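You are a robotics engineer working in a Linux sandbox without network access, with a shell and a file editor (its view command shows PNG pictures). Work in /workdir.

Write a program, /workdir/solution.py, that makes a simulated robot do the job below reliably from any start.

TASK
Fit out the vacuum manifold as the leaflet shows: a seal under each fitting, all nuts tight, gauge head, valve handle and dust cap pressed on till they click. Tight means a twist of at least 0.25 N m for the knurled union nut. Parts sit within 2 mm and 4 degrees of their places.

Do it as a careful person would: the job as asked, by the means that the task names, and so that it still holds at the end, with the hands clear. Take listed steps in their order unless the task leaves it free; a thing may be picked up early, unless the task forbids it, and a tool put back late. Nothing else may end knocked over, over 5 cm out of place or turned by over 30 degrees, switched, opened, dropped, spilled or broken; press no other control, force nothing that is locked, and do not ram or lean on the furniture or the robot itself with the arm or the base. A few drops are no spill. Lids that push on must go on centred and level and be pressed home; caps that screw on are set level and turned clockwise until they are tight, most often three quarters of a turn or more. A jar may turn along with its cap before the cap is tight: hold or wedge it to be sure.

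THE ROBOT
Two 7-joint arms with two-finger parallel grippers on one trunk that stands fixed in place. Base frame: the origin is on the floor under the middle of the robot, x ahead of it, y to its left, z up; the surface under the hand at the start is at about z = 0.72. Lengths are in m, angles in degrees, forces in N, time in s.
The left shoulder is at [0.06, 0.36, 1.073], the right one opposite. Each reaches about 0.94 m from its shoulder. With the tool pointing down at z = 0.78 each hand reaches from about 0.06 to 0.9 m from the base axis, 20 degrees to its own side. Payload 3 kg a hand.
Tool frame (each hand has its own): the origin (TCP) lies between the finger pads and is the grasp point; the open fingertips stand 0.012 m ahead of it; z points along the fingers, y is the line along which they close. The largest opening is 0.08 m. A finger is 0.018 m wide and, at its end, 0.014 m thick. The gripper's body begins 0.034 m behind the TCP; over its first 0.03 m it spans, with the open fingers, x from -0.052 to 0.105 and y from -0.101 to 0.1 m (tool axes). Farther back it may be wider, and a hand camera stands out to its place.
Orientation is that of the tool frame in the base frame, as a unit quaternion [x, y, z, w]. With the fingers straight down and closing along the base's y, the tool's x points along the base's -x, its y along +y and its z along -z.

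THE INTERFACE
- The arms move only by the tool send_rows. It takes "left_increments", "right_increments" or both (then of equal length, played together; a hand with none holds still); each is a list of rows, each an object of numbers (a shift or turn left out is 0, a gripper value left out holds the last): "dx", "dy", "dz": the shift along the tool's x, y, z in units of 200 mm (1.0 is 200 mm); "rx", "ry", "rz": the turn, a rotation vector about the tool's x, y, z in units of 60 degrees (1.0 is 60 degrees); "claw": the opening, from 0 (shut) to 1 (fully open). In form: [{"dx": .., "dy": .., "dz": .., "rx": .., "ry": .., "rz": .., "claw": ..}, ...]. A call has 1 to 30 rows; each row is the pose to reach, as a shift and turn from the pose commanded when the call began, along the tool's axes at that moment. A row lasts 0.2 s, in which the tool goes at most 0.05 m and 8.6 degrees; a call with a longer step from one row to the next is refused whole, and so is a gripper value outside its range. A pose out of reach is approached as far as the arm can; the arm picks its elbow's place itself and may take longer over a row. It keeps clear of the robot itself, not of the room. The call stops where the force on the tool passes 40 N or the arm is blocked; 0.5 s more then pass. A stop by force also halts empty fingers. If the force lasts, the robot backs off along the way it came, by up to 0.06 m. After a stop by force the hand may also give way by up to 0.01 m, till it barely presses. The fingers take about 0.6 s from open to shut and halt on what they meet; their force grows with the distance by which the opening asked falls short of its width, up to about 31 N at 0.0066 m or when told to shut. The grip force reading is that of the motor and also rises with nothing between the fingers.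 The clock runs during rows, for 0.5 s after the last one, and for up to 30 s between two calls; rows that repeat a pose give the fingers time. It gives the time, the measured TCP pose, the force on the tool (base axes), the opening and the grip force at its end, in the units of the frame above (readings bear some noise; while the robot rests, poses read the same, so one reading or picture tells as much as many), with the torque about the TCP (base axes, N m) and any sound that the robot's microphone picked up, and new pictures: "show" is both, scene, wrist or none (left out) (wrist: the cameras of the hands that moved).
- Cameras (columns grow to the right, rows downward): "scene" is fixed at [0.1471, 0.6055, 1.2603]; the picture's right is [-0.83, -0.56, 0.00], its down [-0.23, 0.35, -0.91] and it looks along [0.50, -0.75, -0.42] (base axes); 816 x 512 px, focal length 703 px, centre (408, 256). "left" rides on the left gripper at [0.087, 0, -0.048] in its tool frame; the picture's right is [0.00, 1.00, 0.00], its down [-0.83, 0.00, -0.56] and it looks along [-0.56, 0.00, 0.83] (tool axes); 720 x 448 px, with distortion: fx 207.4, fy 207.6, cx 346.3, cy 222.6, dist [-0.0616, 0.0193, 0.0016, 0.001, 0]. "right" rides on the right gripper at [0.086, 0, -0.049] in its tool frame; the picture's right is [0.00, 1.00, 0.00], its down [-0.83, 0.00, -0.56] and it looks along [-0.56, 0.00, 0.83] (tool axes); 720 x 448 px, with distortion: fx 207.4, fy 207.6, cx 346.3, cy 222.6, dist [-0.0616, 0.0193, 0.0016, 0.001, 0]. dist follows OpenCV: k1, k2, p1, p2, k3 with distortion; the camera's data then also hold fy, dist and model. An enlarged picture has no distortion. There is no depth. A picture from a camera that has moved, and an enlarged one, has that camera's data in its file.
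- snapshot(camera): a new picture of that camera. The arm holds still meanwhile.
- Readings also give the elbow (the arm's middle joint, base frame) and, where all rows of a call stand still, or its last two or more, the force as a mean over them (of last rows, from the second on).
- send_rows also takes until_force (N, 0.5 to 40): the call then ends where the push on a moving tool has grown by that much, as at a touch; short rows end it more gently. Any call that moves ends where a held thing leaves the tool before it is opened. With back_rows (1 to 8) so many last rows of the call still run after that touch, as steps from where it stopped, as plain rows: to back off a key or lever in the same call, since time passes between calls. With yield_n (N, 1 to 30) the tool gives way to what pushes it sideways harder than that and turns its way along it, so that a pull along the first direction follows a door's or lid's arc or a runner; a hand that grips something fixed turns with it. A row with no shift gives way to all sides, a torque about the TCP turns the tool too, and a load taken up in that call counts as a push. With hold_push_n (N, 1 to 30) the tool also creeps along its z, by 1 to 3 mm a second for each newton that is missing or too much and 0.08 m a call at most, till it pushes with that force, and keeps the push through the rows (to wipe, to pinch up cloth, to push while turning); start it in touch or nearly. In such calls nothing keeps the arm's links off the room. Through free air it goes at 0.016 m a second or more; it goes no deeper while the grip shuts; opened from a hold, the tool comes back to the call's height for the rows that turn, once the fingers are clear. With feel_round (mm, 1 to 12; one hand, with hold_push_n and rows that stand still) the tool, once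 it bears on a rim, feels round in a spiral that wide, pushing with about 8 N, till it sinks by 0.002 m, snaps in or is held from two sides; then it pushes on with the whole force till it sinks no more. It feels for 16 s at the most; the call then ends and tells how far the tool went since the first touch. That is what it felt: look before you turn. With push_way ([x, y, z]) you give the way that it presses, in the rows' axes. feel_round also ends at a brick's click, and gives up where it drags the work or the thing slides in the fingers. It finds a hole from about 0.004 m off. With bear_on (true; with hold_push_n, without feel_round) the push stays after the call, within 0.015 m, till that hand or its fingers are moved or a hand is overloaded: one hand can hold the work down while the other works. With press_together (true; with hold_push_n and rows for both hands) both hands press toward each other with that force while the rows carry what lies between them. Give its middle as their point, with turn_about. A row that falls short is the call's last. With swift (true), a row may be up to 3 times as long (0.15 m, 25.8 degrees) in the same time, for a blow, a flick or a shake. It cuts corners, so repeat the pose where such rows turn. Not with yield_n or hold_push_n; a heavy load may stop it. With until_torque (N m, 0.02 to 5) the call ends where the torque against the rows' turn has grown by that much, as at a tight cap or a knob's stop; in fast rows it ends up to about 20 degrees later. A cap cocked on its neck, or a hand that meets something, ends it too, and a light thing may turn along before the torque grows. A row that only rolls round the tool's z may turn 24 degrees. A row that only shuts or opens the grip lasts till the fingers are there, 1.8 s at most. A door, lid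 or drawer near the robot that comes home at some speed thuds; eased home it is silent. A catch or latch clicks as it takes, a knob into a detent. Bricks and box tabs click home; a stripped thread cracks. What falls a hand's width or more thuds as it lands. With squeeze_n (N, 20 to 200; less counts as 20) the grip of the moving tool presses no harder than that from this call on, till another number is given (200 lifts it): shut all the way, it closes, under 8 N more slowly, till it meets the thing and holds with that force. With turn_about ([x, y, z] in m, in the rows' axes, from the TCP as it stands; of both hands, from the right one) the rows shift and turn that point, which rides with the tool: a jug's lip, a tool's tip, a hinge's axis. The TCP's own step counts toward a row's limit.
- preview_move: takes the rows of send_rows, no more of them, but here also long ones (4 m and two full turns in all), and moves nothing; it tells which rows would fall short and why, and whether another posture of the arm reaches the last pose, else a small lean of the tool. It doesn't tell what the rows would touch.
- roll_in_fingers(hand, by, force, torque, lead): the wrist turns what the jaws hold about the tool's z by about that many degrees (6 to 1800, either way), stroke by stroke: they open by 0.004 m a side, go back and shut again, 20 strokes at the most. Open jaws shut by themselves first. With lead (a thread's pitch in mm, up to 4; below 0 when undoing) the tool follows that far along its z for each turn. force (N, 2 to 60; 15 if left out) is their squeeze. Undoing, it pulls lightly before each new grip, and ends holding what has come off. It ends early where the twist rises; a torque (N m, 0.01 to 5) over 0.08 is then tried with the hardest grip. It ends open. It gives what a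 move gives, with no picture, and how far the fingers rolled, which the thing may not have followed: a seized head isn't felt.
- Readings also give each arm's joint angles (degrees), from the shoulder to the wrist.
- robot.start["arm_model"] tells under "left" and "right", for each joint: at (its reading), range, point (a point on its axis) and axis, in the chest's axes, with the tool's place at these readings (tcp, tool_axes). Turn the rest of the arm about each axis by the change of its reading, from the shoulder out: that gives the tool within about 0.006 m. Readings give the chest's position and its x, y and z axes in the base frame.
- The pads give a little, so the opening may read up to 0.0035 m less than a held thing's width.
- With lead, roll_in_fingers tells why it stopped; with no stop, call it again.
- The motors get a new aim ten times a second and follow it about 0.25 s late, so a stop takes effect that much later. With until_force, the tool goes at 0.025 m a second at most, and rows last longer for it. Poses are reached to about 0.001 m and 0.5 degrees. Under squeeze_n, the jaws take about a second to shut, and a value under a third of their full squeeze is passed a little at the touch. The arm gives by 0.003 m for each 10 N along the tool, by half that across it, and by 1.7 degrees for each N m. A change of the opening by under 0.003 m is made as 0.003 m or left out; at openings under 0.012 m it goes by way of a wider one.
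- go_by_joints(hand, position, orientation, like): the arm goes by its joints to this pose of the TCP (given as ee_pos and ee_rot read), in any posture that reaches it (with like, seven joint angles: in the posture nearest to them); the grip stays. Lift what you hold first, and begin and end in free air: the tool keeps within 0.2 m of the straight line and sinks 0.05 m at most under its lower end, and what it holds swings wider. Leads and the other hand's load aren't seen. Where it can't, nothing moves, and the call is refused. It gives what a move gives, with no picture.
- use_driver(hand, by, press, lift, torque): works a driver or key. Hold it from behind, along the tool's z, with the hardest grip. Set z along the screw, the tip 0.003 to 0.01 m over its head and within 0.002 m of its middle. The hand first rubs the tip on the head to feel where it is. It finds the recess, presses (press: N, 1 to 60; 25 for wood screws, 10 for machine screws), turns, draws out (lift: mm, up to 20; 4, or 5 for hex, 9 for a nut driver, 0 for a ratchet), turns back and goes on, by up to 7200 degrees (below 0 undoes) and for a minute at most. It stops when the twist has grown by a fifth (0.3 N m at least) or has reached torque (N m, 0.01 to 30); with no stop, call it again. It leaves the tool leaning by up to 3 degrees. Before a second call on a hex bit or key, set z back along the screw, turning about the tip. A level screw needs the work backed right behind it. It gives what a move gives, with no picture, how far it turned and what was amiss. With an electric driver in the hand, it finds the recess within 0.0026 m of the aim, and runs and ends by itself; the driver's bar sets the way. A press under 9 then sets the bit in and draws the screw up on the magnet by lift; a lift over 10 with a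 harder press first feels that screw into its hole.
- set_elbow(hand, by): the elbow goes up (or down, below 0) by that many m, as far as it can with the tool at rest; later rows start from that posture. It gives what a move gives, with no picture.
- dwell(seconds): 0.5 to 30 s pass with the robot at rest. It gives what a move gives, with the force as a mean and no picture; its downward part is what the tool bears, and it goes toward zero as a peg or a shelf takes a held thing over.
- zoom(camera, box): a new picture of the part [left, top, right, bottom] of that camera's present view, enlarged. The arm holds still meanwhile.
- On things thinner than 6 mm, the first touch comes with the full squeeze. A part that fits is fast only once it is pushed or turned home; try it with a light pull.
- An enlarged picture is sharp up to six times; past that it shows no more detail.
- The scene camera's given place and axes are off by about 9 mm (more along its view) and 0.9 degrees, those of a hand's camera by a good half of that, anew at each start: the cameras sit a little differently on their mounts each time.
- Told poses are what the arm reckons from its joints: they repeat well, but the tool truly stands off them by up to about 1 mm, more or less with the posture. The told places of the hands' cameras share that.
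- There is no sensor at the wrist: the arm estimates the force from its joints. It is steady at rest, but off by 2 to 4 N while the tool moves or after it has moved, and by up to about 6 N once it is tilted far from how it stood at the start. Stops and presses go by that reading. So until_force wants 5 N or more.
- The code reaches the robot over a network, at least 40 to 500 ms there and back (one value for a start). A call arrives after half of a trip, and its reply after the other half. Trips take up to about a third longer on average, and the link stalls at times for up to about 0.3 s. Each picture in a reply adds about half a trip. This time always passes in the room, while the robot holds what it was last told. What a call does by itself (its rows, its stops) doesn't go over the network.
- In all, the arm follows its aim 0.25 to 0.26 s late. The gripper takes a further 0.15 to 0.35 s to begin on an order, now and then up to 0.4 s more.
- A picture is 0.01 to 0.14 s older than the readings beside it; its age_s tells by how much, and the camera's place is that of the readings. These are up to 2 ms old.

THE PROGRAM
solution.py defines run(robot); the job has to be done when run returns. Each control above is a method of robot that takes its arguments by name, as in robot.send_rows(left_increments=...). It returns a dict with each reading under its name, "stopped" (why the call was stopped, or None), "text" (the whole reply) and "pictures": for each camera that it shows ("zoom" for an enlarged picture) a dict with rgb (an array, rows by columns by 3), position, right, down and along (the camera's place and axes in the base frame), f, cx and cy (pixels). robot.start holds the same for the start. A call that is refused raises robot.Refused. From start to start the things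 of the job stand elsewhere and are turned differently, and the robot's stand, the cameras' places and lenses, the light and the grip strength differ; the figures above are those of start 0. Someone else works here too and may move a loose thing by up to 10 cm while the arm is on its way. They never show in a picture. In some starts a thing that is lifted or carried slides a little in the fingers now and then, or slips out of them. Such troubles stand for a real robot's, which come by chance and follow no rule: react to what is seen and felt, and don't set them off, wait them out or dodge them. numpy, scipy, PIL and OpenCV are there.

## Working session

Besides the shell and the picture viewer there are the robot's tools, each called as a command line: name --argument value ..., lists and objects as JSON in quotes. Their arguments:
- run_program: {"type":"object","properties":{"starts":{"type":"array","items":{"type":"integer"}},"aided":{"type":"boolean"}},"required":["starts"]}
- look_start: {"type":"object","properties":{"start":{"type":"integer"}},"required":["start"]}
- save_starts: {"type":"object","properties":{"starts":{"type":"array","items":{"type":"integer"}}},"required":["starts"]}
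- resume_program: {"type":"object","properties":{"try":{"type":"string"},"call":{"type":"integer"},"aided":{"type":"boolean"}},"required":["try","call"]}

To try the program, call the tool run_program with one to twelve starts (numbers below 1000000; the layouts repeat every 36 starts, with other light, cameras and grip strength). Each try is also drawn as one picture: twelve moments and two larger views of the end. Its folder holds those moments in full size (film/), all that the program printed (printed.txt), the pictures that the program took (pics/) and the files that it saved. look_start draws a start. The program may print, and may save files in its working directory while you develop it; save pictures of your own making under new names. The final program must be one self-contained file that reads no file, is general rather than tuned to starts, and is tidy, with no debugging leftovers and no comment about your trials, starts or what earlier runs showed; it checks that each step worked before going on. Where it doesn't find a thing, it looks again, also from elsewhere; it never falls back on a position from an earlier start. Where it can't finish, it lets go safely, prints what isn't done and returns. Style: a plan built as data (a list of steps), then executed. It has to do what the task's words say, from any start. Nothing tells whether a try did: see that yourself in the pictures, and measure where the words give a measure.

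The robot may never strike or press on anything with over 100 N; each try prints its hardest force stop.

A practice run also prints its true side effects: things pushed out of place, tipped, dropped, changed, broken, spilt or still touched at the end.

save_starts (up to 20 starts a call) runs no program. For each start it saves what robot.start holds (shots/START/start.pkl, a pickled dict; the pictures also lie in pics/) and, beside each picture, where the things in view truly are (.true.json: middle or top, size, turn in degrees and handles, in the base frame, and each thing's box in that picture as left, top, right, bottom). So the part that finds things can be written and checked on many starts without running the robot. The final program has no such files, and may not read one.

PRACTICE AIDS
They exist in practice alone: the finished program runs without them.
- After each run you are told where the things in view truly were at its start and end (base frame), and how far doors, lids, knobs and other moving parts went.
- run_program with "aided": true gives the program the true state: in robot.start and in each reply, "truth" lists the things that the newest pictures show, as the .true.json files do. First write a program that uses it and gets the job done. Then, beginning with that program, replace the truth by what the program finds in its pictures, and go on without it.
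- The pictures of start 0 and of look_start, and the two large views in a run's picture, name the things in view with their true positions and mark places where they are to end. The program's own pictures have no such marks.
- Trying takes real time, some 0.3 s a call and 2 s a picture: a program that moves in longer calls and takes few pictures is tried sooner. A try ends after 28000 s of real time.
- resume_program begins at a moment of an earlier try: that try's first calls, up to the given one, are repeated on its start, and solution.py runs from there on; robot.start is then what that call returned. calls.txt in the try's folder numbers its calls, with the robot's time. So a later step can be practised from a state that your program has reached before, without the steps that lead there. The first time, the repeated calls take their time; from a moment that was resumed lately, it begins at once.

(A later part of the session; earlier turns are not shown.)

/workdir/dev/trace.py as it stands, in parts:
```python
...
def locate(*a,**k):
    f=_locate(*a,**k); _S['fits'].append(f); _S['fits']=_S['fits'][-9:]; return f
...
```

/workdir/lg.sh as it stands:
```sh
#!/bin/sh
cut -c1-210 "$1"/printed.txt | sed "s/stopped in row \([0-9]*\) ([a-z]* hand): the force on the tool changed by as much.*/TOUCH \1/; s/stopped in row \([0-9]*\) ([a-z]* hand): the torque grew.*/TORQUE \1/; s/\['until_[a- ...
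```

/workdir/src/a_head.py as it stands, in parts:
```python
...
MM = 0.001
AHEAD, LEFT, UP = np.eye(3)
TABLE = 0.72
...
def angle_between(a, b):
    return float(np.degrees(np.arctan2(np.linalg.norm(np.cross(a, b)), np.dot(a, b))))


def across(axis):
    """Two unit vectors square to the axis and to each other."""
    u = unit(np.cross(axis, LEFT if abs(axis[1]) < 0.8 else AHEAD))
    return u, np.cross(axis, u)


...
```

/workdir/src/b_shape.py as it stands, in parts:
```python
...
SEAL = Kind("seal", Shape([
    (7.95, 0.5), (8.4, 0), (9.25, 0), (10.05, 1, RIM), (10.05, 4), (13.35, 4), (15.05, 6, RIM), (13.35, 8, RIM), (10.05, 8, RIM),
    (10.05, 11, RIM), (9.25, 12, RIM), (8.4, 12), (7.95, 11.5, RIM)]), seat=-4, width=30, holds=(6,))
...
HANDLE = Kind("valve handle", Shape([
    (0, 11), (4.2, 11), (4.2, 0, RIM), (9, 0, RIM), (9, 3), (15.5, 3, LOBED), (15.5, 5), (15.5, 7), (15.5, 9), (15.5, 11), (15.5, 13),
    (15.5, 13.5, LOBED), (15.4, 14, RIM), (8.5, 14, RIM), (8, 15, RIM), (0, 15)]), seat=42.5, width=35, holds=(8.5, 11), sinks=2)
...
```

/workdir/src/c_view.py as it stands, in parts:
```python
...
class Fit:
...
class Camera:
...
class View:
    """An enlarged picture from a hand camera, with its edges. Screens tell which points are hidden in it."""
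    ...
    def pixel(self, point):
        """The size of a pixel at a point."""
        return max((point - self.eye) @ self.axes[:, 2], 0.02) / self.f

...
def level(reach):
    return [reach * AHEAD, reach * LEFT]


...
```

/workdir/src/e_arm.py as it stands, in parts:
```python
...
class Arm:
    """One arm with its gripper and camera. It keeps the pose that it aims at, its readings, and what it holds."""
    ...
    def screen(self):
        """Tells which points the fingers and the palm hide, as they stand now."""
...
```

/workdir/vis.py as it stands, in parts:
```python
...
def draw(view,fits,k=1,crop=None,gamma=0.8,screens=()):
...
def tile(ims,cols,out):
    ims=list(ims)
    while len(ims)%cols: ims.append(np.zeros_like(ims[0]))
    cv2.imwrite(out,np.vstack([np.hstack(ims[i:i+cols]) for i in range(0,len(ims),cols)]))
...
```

```bash
cd /workdir && ./lg.sh runs/018_start0 | awk '/STEP set the seal on port GAUGE/{f=1} f{print} /STEP set the seal on port PUMP/{exit}' | cut -c1-170; echo; ./lg.sh runs/018_start2 | awk '/STEP set the sensor/{f=1} f{print} /STEP set the blanking/{exit}' | cut -c1-170;  echo; ./lg.sh runs/018_start2 | awk '/STEP set the union nut on port PUMP/{f=1} f{print} /STEP tighten the union nut on port PUMP/{exit}' | cut -c1-170
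```

```text
 72.5 STEP set the seal on port GAUGE call 37
 103.1 carry seal [751.9 239.7 720. ] ax [0. 0. 1.] l y-70 l-10 c0.9 > l y-190 l-10 c0.9 held [-3. 0. 9.] call 39
 108.5 inspect #18 ['0.65', '0.66'] (([752.3, 239.4, 720. ]), 0) err [-1.7 -0.6 0. ] tilt 0
 112.0 send l n1 z 735.1 yaw -70 e [-0.5 -0.2 -0.3] f [0.1 0.8 -0.3] tz -0.09 w 28.1 
 120.3 load #19 0.46 sh 0.86 moved [-0.9 -0.1 0.2] turn 0.5 err [-1.3 0. -0.5] tilt 1
 120.3 pile #20 0.48 sh 0.56 [-1.2 -0.6 0. ] seat z 807.5
 124.9 send l n5 z 809.6 yaw -190 e [0.5 0.2 6.1] f [-0.1 1. 0. ] tz -0.11 w 27.7 TOUCH 5
 126.3 send l n1 z 809.5 yaw -190 e [-0.1 -0.1 -0.1] f [0.1 1.3 -1.1] tz -0.12 w 39.9 
 127.2 confirm #21 0.63 sh 1.00 [-1.6 -0.5 -0.5] tilt 0.4 err [-1.9 -0.2 -0.5] tilt 0
 127.2 STEP set the seal on port VENT call 55
 127.2 carry seal [840.7 156.7 720. ] ax [0. 0. 1.] l y-40 l20 c0.9 > l y-20 l20 c1.3 held [6. 0. 9.] call 56
 135.2 inspect #22 ['0.61', '0.61'] (([840.6, 156.1, 720. ]), 0) err [-1.4 -0.9 0. ] tilt 0
 138.6 send l n1 z 736.7 yaw -40 e [0.4 -0.4 0.2] f [0.5 1.7 -0.8] tz 0.02 w 27.7 
 146.0 load #23 0.16 sh 0.90 moved [0. 0. 0.] turn 0.0 err [11.7 -5.3 -6.5] tilt 1
 146.0 pile #23 0.16 sh 0.90 [9.2 -4.8 5.9] None
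Trying to set the seal on port VENT: the seal is not to be made out in the fingers.
 154.7 send l n14 z 736.7 yaw -10 e [-0.1 0.6 6. ] f [-0.3 1.7 -0.9] tz -0.08 w 27.4 TOUCH 14
 156.2 send l n1 z 736.7 yaw -10 e [0.3 0.2 0. ] f [0.4 2.3 -1.1] tz -0.03 w 39.6 
 157.1 STEP set the seal on port VENT call 71
 157.1 carry seal [749.2 107.8 720. ] ax [0. 0. 1.] l y-20 l0 c0.0 > ASIDE l y-10 l0 c1.6 held [0. 0. 9.] call 72
 163.3 inspect #24 ['0.63', '0.66'] (([749., 108., 720.]), 0) err [-1. -1. 0.] tilt 0
 166.4 send l n5 z 739.2 yaw -20 e [1.3 -0.5 4.2] f [-0.1 1.6 4.2] tz 0.19 w 39.6 
 167.3 send l n1 z 739.2 yaw -20 e [1.5 -0.6 4.2] f [-2.2 0.7 11. ] tz 0.18 w 39.6 
 168.3 send l n1 z 739.2 yaw -20 e [1.1 -0.4 4.2] f [-1.7 0.3 18.3] tz 0.19 w 39.6 
 169.2 send l n1 z 739.3 yaw -20 e [1.3 -0.8 4.3] f [-0.5 0.2 24.2] tz 0.13 w 39.6 
Trying to set the seal on port VENT: the left arm does not get to its place.
 169.2 STEP set the seal on port VENT call 80
 169.2 carry seal [749. 108. 720.] ax [0. 0. 1.] l y-30 l0 c0.2 > ASIDE l y-40 l0 c1.6 held [0. 0. 9.] call 81
 172.0 send l n1 z 741.4 yaw -20 e [-5.5 2.7 -17.7] f [-0.9 1.1 0. ] tz 0.00 w 39.6 
 173.6 inspect #25 ['0.62', '0.66'] (([748.8, 108. , 720. ]), 0) err [-1.2 -1. 0. ] tilt 0
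 175.8 send l n5 z 748.6 yaw -30 e [1.2 -0. 13.6] f [0. 3.2 0.2] tz -0.03 w 39.6 TOUCH 5
Trying to set the seal on port VENT: something is in the way of the seal.
 175.8 STEP set the seal on port VENT call 85
 180.2 searched; missing pic 26
 180.2 carry seal [749.1 108.3 720. ] ax [0. 0. 1.] l y-110 l0 c0.3 > ASIDE l y-60 l0 c1.6 held [0. 0. 9.] call 89
 187.7 inspect #27 ['0.64', '0.66'] (([748.8, 108.4, 720. ]), 0) err [-1.2 -0.6 0. ] tilt 0
 194.3 send l n1 z 735.2 yaw -110 e [-0.2 0. 0.2] f [-0.5 3. 1.1] tz 0.01 w 28.7 
 203.9 send l n14 z 735.2 yaw -60 e [0.7 -1.4 6.2] f [-0.9 2.2 -0.6] tz 0.17 w 28.7 TOUCH 13
 205.3 send l n1 z 735.2 yaw -60 e [0.3 0.3 0. ] f [0.1 1.5 -0.6] tz 0.07 w 39.9 
 213.5 send l n26 z 1049.8 yaw 0 e [-4.5 -0.3 -0.2] f [0.8 0.7 -0.3] tz -0.12 w 39.9 
 213.5 carry seal [500. -160. 720.] ax [0. 0. 1.] r y0 l0 c0.1 > r y30 l-0 c0.1 held [0. 0. 9.] call 105
 218.1 inspect #28 ['0.66', '0.70'] (([499.9, -160.5, 720. ]), 0) err [-1.1 -0.5 0. ] tilt 0
 221.5 send r n1 z 735.3 yaw 0 e [-0.2 -0.4 0.3] f [0.8 0. 0.6] tz -0.13 w 28.1 
 228.2 load #29 0.44 sh 0.86 moved [-0.2 0.2 0. ] turn -0.1 err [-0.4 0.5 -0.2] tilt 1
 228.2 pile #30 0.53 sh 0.71 [0.1 -0. 0. ] seat z 807.3
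 233.5 send r n5 z 808.6 yaw 30 e [-0. 0.7 5.3] f [-2.3 1. 8.8] tz 0.04 w 28.1 
 235.2 send r n1 z 808.4 yaw 30 e [-0.1 0.6 5.1] f [-1.5 0.9 0.4] tz 0.05 w 39.9 
 236.1 confirm #31 0.61 sh 1.00 [0.5 0.4 -0.2] tilt 0.2 err [0.2 -0.3 -0.2] tilt 0
 236.1 STEP set the seal on port PUMP call 122

 246.9 STEP set the sensor tube on port GAUGE call 130
 252.4 carry sensor tube [543.1 67.8 720. ] ax [0. 0. 1.] l y0 l0 c0.0 > l y0 l-0 c0.0 held [0. 0. 3.] call 132
 257.8 inspect #40 ['0.62', '0.66'] (([543.3, 68.2, 720. ]), 0) err [-0.7 -0.8 0. ] tilt 0
 262.8 send l n1 z 750.4 yaw 0 e [0.2 -0.1 0.4] f [-0.9 1.9 0.2] tz 0.04 w 18.2 
 269.5 load #41 0.65 sh 0.74 moved [-0.3 -0.9 0. ] turn 0.4 err [-0.2 -1.1 -0.4] tilt 0
 269.5 pile #42 0.33 sh 0.85 [2.1 -0.7 0. ] seat z 830.4
 275.2 send l n5 z 830.4 yaw 0 e [0.2 0. 4. ] f [-2.3 0.7 8.3] tz 0.03 w 18.2 
 277.1 send l n1 z 830.4 yaw 0 e [0.2 0.2 4. ] f [-0.2 -0.2 0.9] tz 0.00 w 29.2 
 278.2 confirm #43 0.70 sh 0.86 [2.3 -0.8 -0.5] tilt 0.5 err [0.4 -1.3 -0.5] tilt 0
Trying to set the sensor tube on port GAUGE: the sensor tube sits askew on port GAUGE.
 278.2 STEP set the sensor tube on port GAUGE call 148
 286.2 carry sensor tube [675.1 -34.3 799.5] ax [0. 0. 1.] r y0 l0 c0.0 > r y0 l-0 c0.0 held [0. 0. 3.] call 151
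 292.0 inspect #44 ['0.67', '0.70'] (([673.8, -33.6, 799.5]), 0) err [-1. -0.6 -0.5] tilt 0
 298.4 send r n1 z 829.8 yaw 0 e [-0.1 0. 0.3] f [0.7 0.6 -1.1] tz 0.13 w 18.2 
 302.4 load #45 0.62 sh 0.75 moved [-0.1 -1.1 0.1] turn 0.2 err [-1. -0.9 -0.2] tilt 0
 302.4 pile #46 0.34 sh 0.84 [0.7 -0.8 0. ] seat z 830.4
 308.4 send r n5 z 829.8 yaw 0 e [0.2 0.1 3.4] f [-1. -1.2 0.9] tz 0.11 w 18.2 TOUCH 5
 309.9 send r n1 z 829.6 yaw 0 e [-0.1 -0.3 -0.2] f [-0.6 -0.7 -0.1] tz 0.06 w 29.2 
 311.0 confirm #47 0.71 sh 0.85 [1. -0.7 -0.5] tilt 0.7 err [-1. -0.2 -0.5] tilt 0
 311.0 STEP set the vent valve on port VENT call 167
 311.0 carry vent valve [534.9 -340.6 720. ] ax [0. 0. 1.] r y0 l0 c0.0 > r y0 l-0 c0.0 held [0. 0. 2.] call 168
 317.6 inspect #48 ['0.66', '0.68'] (([535.8, -340.6, 720. ]), 0) err [-1.2 -0.6 0. ] tilt 0
 322.8 send r n1 z 746.5 yaw 0 e [-0.2 0. 0.5] f [0. -1.4 1.5] tz 0.14 w 18.2 
 330.4 load #49 0.62 sh 0.68 moved [-0.4 -1. -0.2] turn 0.2 err [-1.5 -0.2 -0.4] tilt 0
 330.4 pile #50 0.38 sh 0.86 [1. -0.1 0. ] seat z 826.3
 336.1 send r n5 z 826.3 yaw 0 e [0.1 -0.5 4. ] f [-1.1 -0.7 5.1] tz 0.18 w 18.1 
 337.9 send r n1 z 826.3 yaw 0 e [0.1 -0.4 4. ] f [-0.4 0.9 -0.2] tz 0.19 w 29.1 
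 339.0 confirm #51 0.68 sh 0.82 [1.4 -0.7 -0.4] tilt 0.6 err [-0.3 -1.2 -0.4] tilt 0
 339.0 STEP set the hose barb on port PUMP call 185
 348.8 carry hose barb [801.9 93.1 720. ] ax [0. 0. 1.] l y-30 l20 c0.9 > l y-10 l20 c0.8 held [-2.7 0. 1.5] call 188
 355.1 inspect #52 ['0.34', '0.63'] (([801.8, 93.5, 719.1]), 0) err [-0.9 -1. 0. ] tilt 0
 364.1 send l n1 z 746.7 yaw -30 e [0.3 0.5 0.2] f [-0.2 0. 0. ] tz -0.04 w 17.9 
 369.7 send l n19 z 907.3 yaw -10 e [83.9 114.1 59.8] f [-0.6 1.5 -1.2] tz -0.01 w 17.8 
 370.9 send l n7 z 907.4 yaw -10 e [4. 114. 63.9] f [-0.6 1.8 -0.8] tz -0.02 w 17.8 
 370.9 load #53 0.59 sh 0.79 moved [0.2 -0.9 -0.1] turn -0.0 err [-0.1 -0.6 -1.2] tilt 0
 370.9 pile #54 0.44 sh 1.00 [0.3 0.2 0. ] seat z 827.6
 373.5 send l n5 z 907.3 yaw -10 e [3.3 113. 68.7] f [-0.6 1.6 -0.6] tz -0.01 w 17.8 
 374.6 send l n27 z 907.4 yaw -10 e [3.4 112.8 73.6] f [-0.7 1.3 -0.8] tz -0.05 w 17.8 
 375.8 send l n5 z 907.3 yaw -10 e [3.3 112.9 73.5] f [-0.7 1.4 -0.9] tz -0.04 w 17.8 
 377.0 send l n5 z 907.4 yaw -10 e [3.3 112.9 73.6] f [-0.7 1.3 -0.9] tz -0.05 w 17.8 
 378.1 send l n5 z 907.4 yaw -10 e [3.3 112.9 73.6] f [-0.6 1.2 -0.7] tz -0.04 w 17.8 
Trying to set the hose barb on port PUMP: the left arm does not get to its place.
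 385.2 send l n14 z 747.0 yaw -10 e [-0.3 -1.4 5.4] f [-0.4 1. 0.5] tz -0.02 w 17.8 TOUCH 14
 386.8 send l n1 z 747.0 yaw -10 e [0. 0. 0.] f [-0.5 1.4 0.4] tz -0.03 w 28.8 
 388.0 STEP set the hose barb on port PUMP call 210
 394.7 carry hose barb [505. 10. 720.] ax [0. 0. 1.] r y0 l0 c0.0 > r y0 l-0 c0.0 held [0. 0. -5.] call 213
 400.3 inspect #55 ['0.64', '0.70'] (([503.7, 8.3, 720. ]), 0) err [-1.3 -0.7 0. ] tilt 0
 407.0 send r n1 z 741.9 yaw 0 e [0.2 0.1 -0.1] f [-0.2 -0.1 1.1] tz 0.13 w 18.1 
 414.3 load #56 0.55 sh 0.59 moved [-0.2 -1.1 0.5] turn 0.7 err [-0.6 -0.3 -0.5] tilt 0
 414.3 pile #57 0.37 sh 0.86 [0.3 0.1 0. ] seat z 822.4
 423.2 send r n5 z 821.7 yaw 0 e [0.7 0. 3.3] f [-1.1 -1.2 6.9] tz 0.14 w 18.1 
 425.1 send r n1 z 821.6 yaw 0 e [0.7 0. 3.2] f [0.2 -0.4 1.7] tz 0.12 w 29.1 
 426.2 confirm #58 0.66 sh 0.88 [0.8 0.3 0. ] tilt 0.5 err [-0.7 -0.2 0. ] tilt 0
 426.2 STEP set the blanking stub on port SPARE call 233

 724.9 STEP set the union nut on port PUMP call 408
 724.9 carry union nut [490.4 -242.6 720. ] ax [0. 0. 1.] r y0 l0 c0.0 > r y10 l-0 c0.0 held [0. 0. 13.6] call 409
 732.7 inspect #73 ['0.58', '0.65'] (([492.1, -242.8, 720. ]), 0) err [-0.9 -0.8 0.4] tilt 0
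 740.9 send r n1 z 744.7 yaw 0 e [0.1 0.4 -0.3] f [0.3 -1.2 -0.6] tz 0.12 w 45.1 
 747.8 load #74 0.60 sh 0.91 moved [0.6 -1.1 -0.8] turn 0.4 err [-1.4 -0.8 -0.1] tilt 0
 747.8 pile #75 0.46 sh 0.86 [0.5 0. 0. ] None
Trying to set the union nut on port PUMP: the union nut has shifted too far in the fingers.
 756.9 send r n14 z 744.7 yaw 0 e [0.2 -0.4 6.8] f [0.4 -0.5 0.8] tz 0.14 w 45.1 TOUCH 12
 758.5 send r n1 z 744.6 yaw 0 e [-0.1 0. -0.1] f [-0.3 -0.1 0.5] tz 0.13 w 55.1 
 759.6 STEP set the union nut on port PUMP call 428
 759.6 carry union nut [530. -190. 720.] ax [0. 0. 1.] r y0 l0 c0.0 > r y10 l-0 c0.0 held [0. 0. 13.6] call 429
 763.3 inspect #76 ['0.57', '0.64'] (([530.7, -192.2, 720. ]), 0) err [-0.3 -1.2 0.4] tilt 0
 769.2 send r n1 z 744.6 yaw 0 e [-0.4 -0.1 -0.4] f [0.2 -0.3 0.8] tz 0.00 w 45.1 
 775.3 load #77 0.67 sh 0.92 moved [0.5 -1. 0.3] turn 0.4 err [-1.5 -0.4 -0.2] tilt 0
 779.6 load #79 0.66 sh 0.91 moved [-0.3 -0.1 -0.9] turn -0.0 err [-1. -0.1 0.5] tilt 0
 779.6 pile #80 0.47 sh 0.87 [0.5 0. 0. ] None
Trying to set the union nut on port PUMP: the union nut has shifted too far in the fingers.
 788.8 send r n14 z 744.9 yaw -0 e [0.7 0.8 6.9] f [-0.7 0. -0.3] tz 0.00 w 45.1 TOUCH 13
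 790.5 send r n1 z 744.9 yaw -0 e [0. 0. 0.] f [-0.4 0.3 -0.7] tz -0.03 w 55.1 
 791.6 STEP set the union nut on port PUMP call 449
 791.6 carry union nut [530. -190. 720.] ax [0. 0. 1.] r y20 l0 c0.0 > r y-10 l-0 c0.1 held [0. 0. 13.6] call 450
 795.9 inspect #81 ['0.64', '0.65'] (([531.4, -184.7, 720. ]), 0) err [-0.6 -0.7 0.4] tilt 0
Trying to set the union nut on port PUMP: the union nut lies otherwise than it seemed.
 795.9 STEP set the union nut on port PUMP call 453
 795.9 carry union nut [531.4 -184.7 720. ] ax [0. 0. 1.] r y-20 l0 c0.1 > r y10 l-0 c0.0 held [0. 0. 13.6] call 454
 801.4 inspect #82 ['0.54', '0.65'] (([531.5, -184.9, 720. ]), 0) err [-0.5 -0.9 0.4] tilt 0
 806.1 send r n1 z 745.4 yaw -20 e [0.1 0.3 0.4] f [1.7 -0.5 0.6] tz 0.00 w 44.5 
 812.1 load #83 0.62 sh 0.90 moved [1.3 -1.1 -0.6] turn 0.2 err [-0.9 -0.3 0.6] tilt 1
 812.1 pile #84 0.48 sh 0.85 [0.5 -0. 0. ] seat z 818.2
 820.4 send r n7 z 819.2 yaw 10 e [-0.1 -0.2 5. ] f [-0.1 -1.2 0. ] tz 0.16 w 44.1 TOUCH 7
 821.7 send r n1 z 819.3 yaw 10 e [0. 0.1 0.1] f [-0.1 -0.8 -0.2] tz 0.11 w 55.1 
 822.9 confirm #85 0.62 sh 0.76 [0.1 0. -0.2] tilt 0.4 err [-1.4 -0.5 0.5] tilt 0
 822.9 STEP tighten the union nut on port PUMP call 470
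```

```bash
cd /workdir && cat vis.py; cat sheet.py; python3 - <<'E'
from PIL import Image
ims=[Image.open(f'runs/018_start1/pics/{n}_zoom.png') for n in (609,614,616,619)]
print([i.size for i in ims])
W=Image.new('RGB',(1440,896))
for k,i in enumerate(ims): W.paste(i.resize((720,448)),((k%2)*720,(k//2)*448))
W.save('v/a.png')
E
```

```text
import glob,pickle,json,time
for _f in sorted(glob.glob('/workdir/src/*.py')): exec(compile(open(_f).read(),_f,'exec'))
np.set_printoptions(precision=4, suppress=True, linewidth=170)
K=dict(seal=SEAL,sensor=SENSOR,valve=VALVE,barb=BARB,stub=STUB,nut=NUT,head=HEAD,handle=HANDLE,cap=CAP)
def draw(view,fits,k=1,crop=None,gamma=0.8,screens=()):
    im=(255*(view.rgb[...,::-1]/255.)**gamma).astype(np.uint8)
    im=cv2.resize(im,None,fx=k,fy=k,interpolation=cv2.INTER_CUBIC)
    allp=[]
    for f in fits:
        p,px,n,_=view.trace(f,max(0.7*MM,3*view.pixel(f.base)),screens)
        if not len(p): continue
        g,w=view.match(px,n,1.2); allp.append(px)
        for q,ww in zip(px,w):
            cv2.circle(im,tuple(np.round(((q+0.5)*k-0.5)*8).astype(int)),8 if k>1 else 5,(0,255,0) if ww>0.2 else (255,0,255),-1,cv2.LINE_AA,3)
    if crop:
        c=((np.vstack(allp).min(0)+np.vstack(allp).max(0))/2*k)
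        im=cv2.getRectSubPix(im,crop,tuple(float(x) for x in c))
    return im
def tile(ims,cols,out):
    ims=list(ims)
    while len(ims)%cols: ims.append(np.zeros_like(ims[0]))
    cv2.imwrite(out,np.vstack([np.hstack(ims[i:i+cols]) for i in range(0,len(ims),cols)]))
def surveys():
    return {int(f.split('start')[1].split('/')[0]):f for f in sorted(glob.glob('/workdir/runs/00[68]_start*/survey.pkl'),key=lambda f:int(f.split('start')[1].split('/')[0]))}
import cv2, numpy as np, sys
def sheet(fs,out,cols=3,w=640,label=True):
    ims=[]
    for f in fs:
        im=cv2.imread(f) if isinstance(f,str) else f
        h=int(w*450/720)
        im=cv2.resize(im,(w,h),interpolation=cv2.INTER_AREA)
        if label and isinstance(f,str): cv2.putText(im,f.split('/')[-1][:-4],(5,20),0,0.6,(0,255,255),2)
        ims.append(im)
    while len(ims)%cols: ims.append(np.zeros_like(ims[0]))
    cv2.imwrite(out,np.vstack([np.hstack(ims[i:i+cols]) for i in range(0,len(ims),cols)]))
if __name__=='__main__':
    sheet(sys.argv[4:],sys.argv[1],int(sys.argv[2]),int(sys.argv[3]))
[(720, 450), (720, 450), (720, 450), (720, 450)]
```

View /workdir/v/a.png

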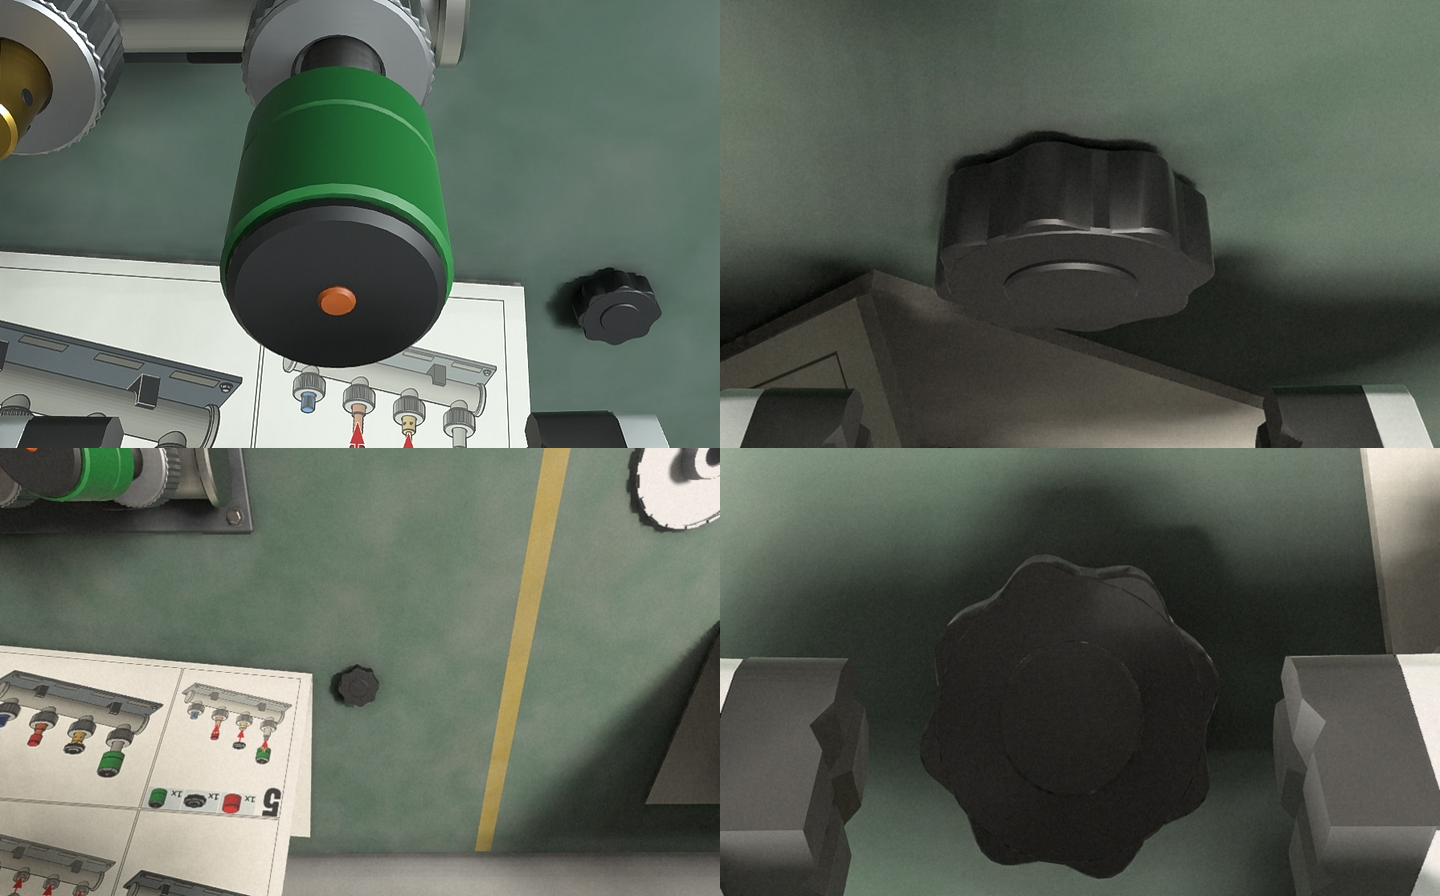

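```bash
cd /workdir && ls runs/018_start0/pics/*zoom.png | sed -n '23,27p' && python3 sheet.py v/a.png 2 720 $(ls runs/018_start0/pics/*zoom.png | sed -n '23,26p'); ls runs/018_start0; sed -n '70,88p' runs/018_start0/calls.txt | cut -c1-200
```

```text
runs/018_start0/pics/082_zoom.png
runs/018_start0/pics/093_zoom.png
runs/018_start0/pics/103_zoom.png
runs/018_start0/pics/107_zoom.png
runs/018_start0/pics/111_zoom.png
calls.txt
film
film.png
pics
printed.txt
solution.py
70 156.2 s send_rows
71 157.1 s send_rows
72 158.7 s preview_move
73 159.7 s send_rows
74 163.3 s send_rows
75 163.5 s zoom
76 164.7 s send_rows
77 166.4 s send_rows
78 167.3 s send_rows
79 168.3 s send_rows
80 169.2 s send_rows
81 171.0 s preview_move
82 172.0 s send_rows
83 173.6 s send_rows
84 173.8 s zoom
85 175.8 s send_rows
86 176.9 s send_rows
87 180.2 s send_rows
88 180.5 s zoom
```

View /workdir/v/a.png

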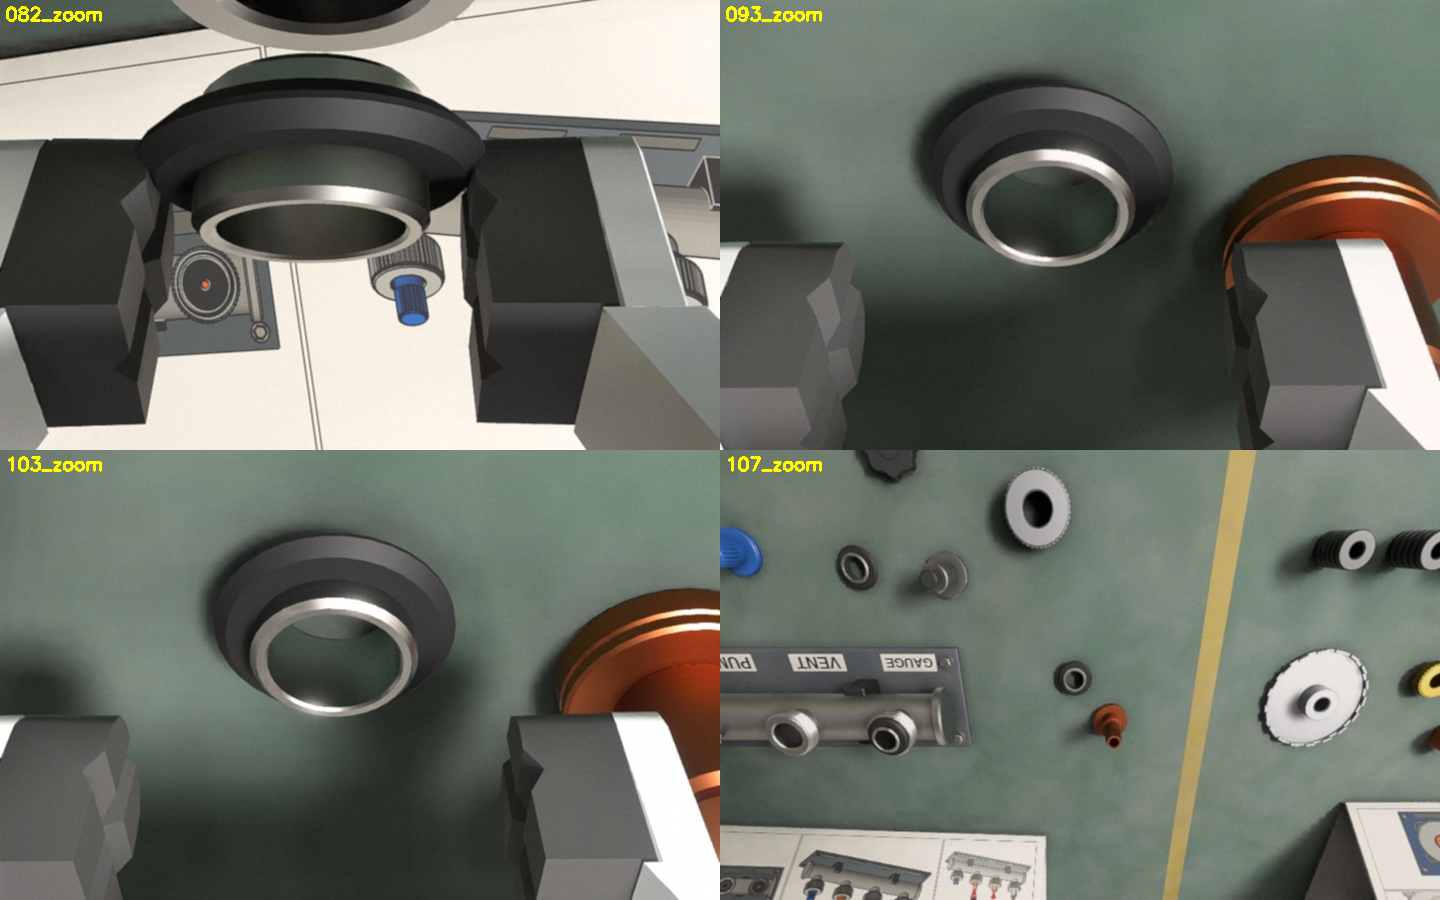

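```bash
cd /workdir && for s in 0 1 3; do ./lg.sh runs/018_start$s | grep -B5 -A5 "slipped out" | cut -c1-150; echo; done; cat runs/018_start0/pics/082_zoom.json | head -c 900; ./lg.sh runs/018_start3 | awk '/STEP set the seal on port VENT/{f=1} f{print} /STEP set the seal on port PUMP/{exit}' | cut -c1-150
```

```text
 760.3 STEP set the union nut on port SPARE call 463
 760.3 carry union nut [890.6 -488.7 720. ] ax [0. 0. 1.] r y0 l20 c1.0 > r y20 l20 c0.8 held [0.2 0. 6.6] call 464
 771.5 inspect #72 ['0.55', '0.66'] (([890.9, -489.1, 720. ]), 0) err [-0.1 -0.1 0.4] tilt 0
 778.8 send r n1 z 737.7 yaw 0 e [0. -0.8 0.1] f [0.6 -1.1 0.6] tz 0.00 w 45.5 
 783.0 send r n14 z 817.9 yaw 9 e [107. -121.1 -43. ] f [0. 0.1 3.1] tz 0.02 w 0.0 stopped in row 6 (right hand): the held thing left the tool; the co
Trying to set the union nut on port SPARE: the union nut slipped out of the right hand.
 783.0 STEP set the union nut on port SPARE call 475
 786.8 searched; missing pic 73
 786.8 carry union nut [829.3 -449.6 720. ] ax [0. 0. 1.] r y0 l0 c0.0 > r y40 l-0 c0.1 held [0. 0. 3.6] call 479
 791.2 inspect #74 ['0.45', '0.62'] (([828.8, -449.5, 720.5]), 0) err [-0.6 -0.5 0.4] tilt 0
 795.7 send r n1 z 735.2 yaw 0 e [0.5 -0.1 -0.3] f [-1.4 0.4 0.8] tz 0.13 w 44.6 

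 392.6 STEP set the union nut on port GAUGE call 223
 392.6 carry union nut [556.7 -285.7 720. ] ax [0. 0. 1.] r y0 l0 c0.0 > r y0 l-0 c0.0 held [0. 0. 16.6] call 224
 397.7 inspect #53 ['0.49', '0.66'] (([556.3, -285.7, 720.5]), 0) err [-0.1 -0.7 0.4] tilt 0
 404.2 send r n1 z 748.5 yaw 0 e [-0.1 -0.2 -0. ] f [1.1 0.5 0.6] tz -0.04 w 44.9 
 408.3 send r n12 z 828.3 yaw 0 e [-18.6 -119. -63. ] f [0.7 -0.8 -0.2] tz 0.00 w 7.3 stopped in row 6 (right hand): the held thing left the tool; the
Trying to set the union nut on port GAUGE: the union nut slipped out of the right hand.
 408.3 STEP set the union nut on port GAUGE call 234
 411.3 searched; missing pic 54
 411.3 carry union nut [560.5 -178.2 720. ] ax [0. 0. 1.] r y0 l0 c0.0 > r y0 l-0 c0.0 held [0. 0. 16.6] call 237
 416.9 inspect #55 ['0.37', '0.64'] (([559.9, -178. , 720.8]), 0) err [-0.2 -1. 0.4] tilt 0
 421.3 send r n1 z 749.3 yaw 0 e [0.2 -0.4 0.5] f [1.2 0.3 1.6] tz 0.09 w 43.8 

 313.6 STEP set the union nut on port GAUGE call 226
 313.6 carry union nut [643.9 -401.8 720. ] ax [0. 0. 1.] r y0 l0 c0.0 > r y0 l-0 c0.0 held [0. 0. 16.6] call 227
 316.9 inspect #55 ['0.29', '0.52'] (([644.1, -402.2, 720.8]), 0) err [1. 1.8 0.4] tilt 0
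 320.3 send r n1 z 749.1 yaw 0 e [-0.3 -0.1 0.3] f [1. 0. 0.6] tz 0.04 w 44.4 
 324.2 send r n13 z 845.5 yaw -0 e [-16.7 -92.8 -45.8] f [0.1 0.4 0.4] tz -0.06 w 0.0 stopped in row 7 (right hand): the held thing left the tool; the
Trying to set the union nut on port GAUGE: the union nut slipped out of the right hand.
 324.2 STEP set the union nut on port GAUGE call 234
 326.8 searched; missing pic 56
 326.8 carry union nut [685.7 -213.4 720. ] ax [0. 0. 1.] r y0 l0 c0.0 > r y0 l-0 c0.0 held [0. 0. 16.6] call 237
 331.2 inspect #57 ['0.34', '0.57'] (([685.5, -213.6, 720.7]), 0) err [0.2 1.4 0.4] tilt 0
 334.6 send r n1 z 749.0 yaw 0 e [0.3 0.1 0.3] f [0.1 0.8 0.9] tz 0.06 w 44.4 

{"position": [0.6834, -0.079, 0.8392], "right": [0.3423, 0.9396, 0.0005], "down": [0.549, -0.2005, 0.8114], "along": [0.7625, -0.2775, -0.5845], "f": 977.9, "cx": 359.7, "cy": -156.6, "age_s": 0.027} 114.6 STEP set the seal on port VENT call 61
 121.3 send r n22 z 1050.4 yaw 0 e [-1.4 2.8 0.4] f [0.7 0. 0.2] tz -0.08 w 39.8 
 121.3 carry seal [818.9 74.2 720. ] ax [0. 0. 1.] l y-20 l10 c0.6 > ASIDE l y-40 l10 c2.0 held [3. 0. 9.] call 63
 127.3 inspect #24 ['0.66', '0.66'] (([818.8, 73.9, 720. ]), 0) err [0.8 0.9 0. ] tilt 0
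 130.4 send l n1 z 735.9 yaw -20 e [-0.1 -0.3 0.5] f [0.5 -0.3 -0.9] tz -0.02 w 27.6 
 138.4 send l n14 z 735.8 yaw -40 e [0.4 -0.6 6.4] f [-0.1 -0.4 -0.9] tz -0.06 w 27.6 TOUCH 14
 139.7 send l n1 z 735.9 yaw -40 e [-0.4 0.8 0.1] f [-0.3 -2.1 -1.2] tz -0.03 w 39.8 
 147.7 carry seal [635. -80. 720.] ax [0. 0. 1.] r y20 l0 c0.0 > r y0 l-0 c0.0 held [0. 0. 9.] call 76
 152.7 inspect #25 ['0.58', '0.60'] (([635.1, -78.2, 720. ]), 0) err [0.1 0.8 0. ] tilt 0
 157.4 send r n1 z 735.3 yaw 20 e [-0.3 -0.3 0.3] f [0.7 0.2 1.5] tz -0.19 w 28.8 
 163.1 load #26 0.45 sh 0.88 moved [0.3 1. -0.7] turn 0.3 err [0.6 1.2 -0.1] tilt 0
 165.9 load #28 0.45 sh 0.89 moved [-0.2 -0.3 0.4] turn -0.3 err [0.2 0.9 -0.1] tilt 0
 165.9 pile #29 0.47 sh 0.72 [0.3 -0.4 0. ] seat z 807.0
 172.0 send r n5 z 808.4 yaw -10 e [0.5 -0.1 5.4] f [-1.7 0.8 7.8] tz -0.20 w 28.8 
 173.6 send r n1 z 808.3 yaw -10 e [0.5 -0.2 5.3] f [-0.2 0.8 0.2] tz -0.30 w 39.8 
 174.6 confirm #30 0.61 sh 1.00 [0.6 -0.6 -0.3] tilt 0.2 err [-0.3 1. -0.3] tilt 0
 174.6 STEP set the seal on port PUMP call 101
```

```bash
cd /workdir && cat > t14.py <<'E'
from vis import *
import sys
def load(path,mount):
    j=json.load(open(path+'.json')); j['rgb']=cv2.imread(path+'.png')[...,::-1].copy()
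    return View(j,Camera(np.array(mount)/[1e3,1e3,1e3,10,10,10],np.zeros(3)))
if __name__=='__main__':
    v=load('runs/018_start0/pics/082_zoom',[3,8.2,6.9,6.3,4.2,-0.8])
    st=pickle.load(open('shots/0/start.pkl','rb'))
    class R: start=st
    a=Arm(R,'left')
    axes=v.told_axes@a.eye_axes.T; point=v.told_eye-axes@a.eye
    a.point,a.axes,a.opening=point,axes,0.0277; v.screens=[a.screen()]
    print(point, axes)
    g=Fit(SEAL.shape,point+axes@(np.array([6,0,9])*MM)-6*MM*UP,UP)
    x,y,z=axes.T
    f=locate(v,g,[4*MM*x,0.7*MM*y,4*MM*z],[2.5*y]); print(f.score,f.share,(f.centre-g.centre)@axes/MM,angle_between(f.axis,UP))
    f2=locate(v,g,[4*MM*x,3*MM*y,4*MM*z],[2.5*y,4*x]); print(f2.score,f2.share,(f2.centre-g.centre)@axes/MM,angle_between(f2.axis,UP))
    tile([draw(v,[g]),draw(v,[f]),draw(v,[f2])],2,'v/a.png')
E
python3 t14.py
```

```text
[ 0.7769 -0.1128  0.8247] [[-0.883   0.3413  0.3222]
 [ 0.321   0.94   -0.1159]
 [-0.3424  0.0011 -0.9395]]
0.27505013331918476 0.9295774647887324 [ 1.3052 -0.6312  0.2175] 0.3943542015795808
0.2724314388612266 0.9295774647887324 [ 1.3161 -0.6251  0.2139] 0.39328312166464285
```

View /workdir/v/a.png

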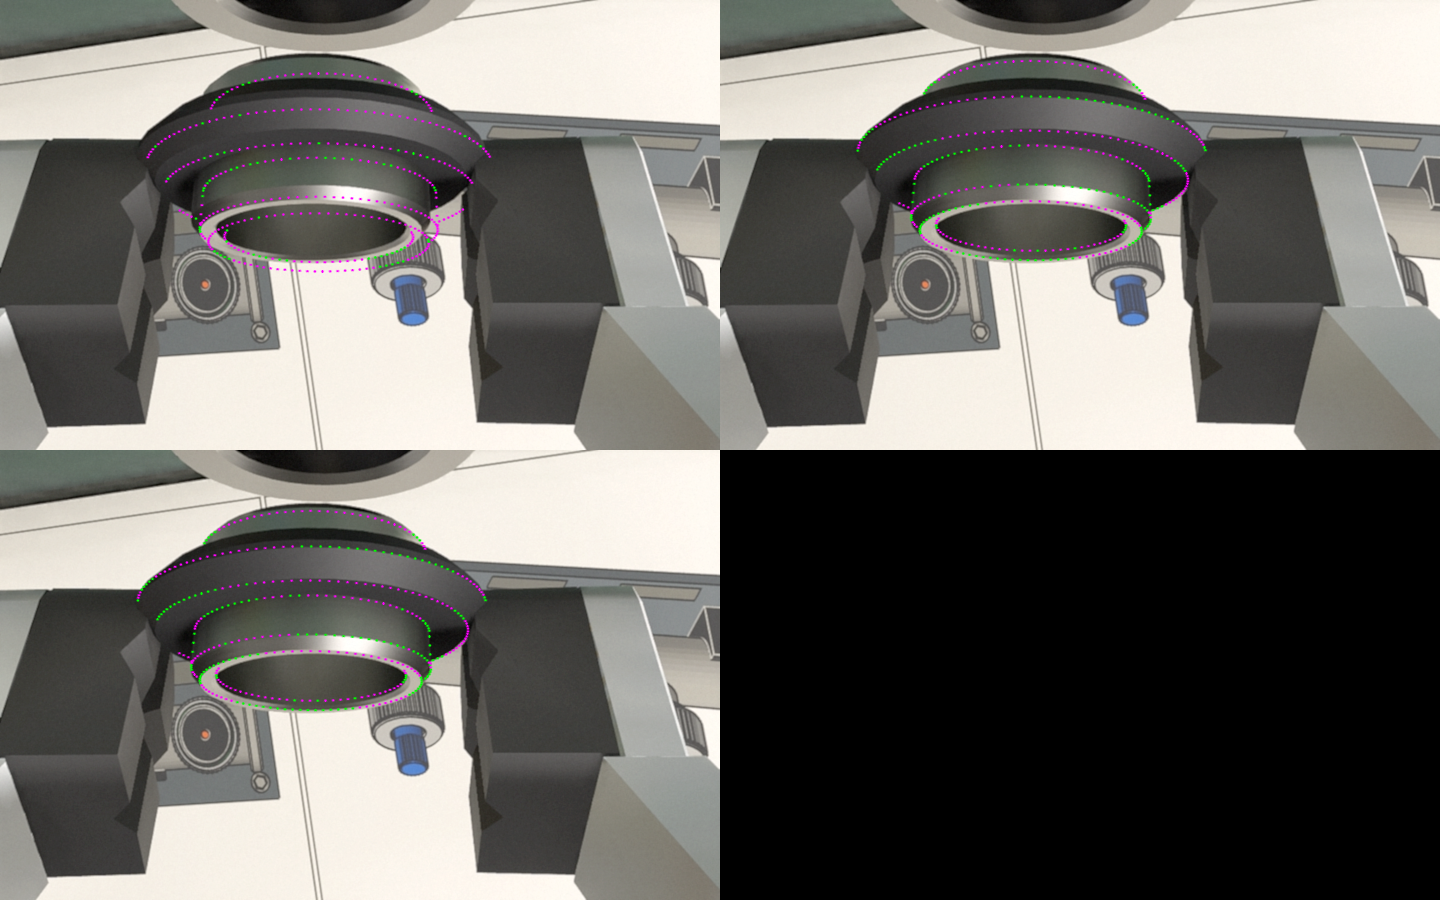

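```bash
cd /workdir && cat > t15.py <<'E'
from t14 import *
ims=[]
for n,m in (('018_start1/pics/614',[1,-1.5,5.1,2.9,2.2,1.5]),('018_start1/pics/619',[1,-1.5,5.1,2.9,2.2,1.5])):
    v=load(f'runs/{n}_zoom',m)
    g=Fit(HANDLE.shape,np.array([0.8325,0.0845,TABLE]),UP)
    f=locate(v,g,level(10*MM)); f2=locate(v,f,[*level(2*MM),3*MM*UP],4*np.array(across(UP)))
    print(f.score,f2.score,f2.base,v.pixel(f.base)/MM)
    ims+=[draw(v,[f2],gamma=0.5)]
    e=np.zeros(v.rgb.shape,np.uint8); p=np.round(v.edges).astype(int).clip(0,[719,449]); e[p[:,1],p[:,0]]=(v.weights*255)[:,None]; ims.append(e)
tile(ims,2,'v/a.png')
E
python3 t15.py
```

```text
0.266302810372044 0.3056049072681743 [0.8314 0.0852 0.7205] 0.136137917060397
0.20489418676042975 0.19319777990274237 [0.8316 0.0844 0.7211] 0.13045159387137298
```

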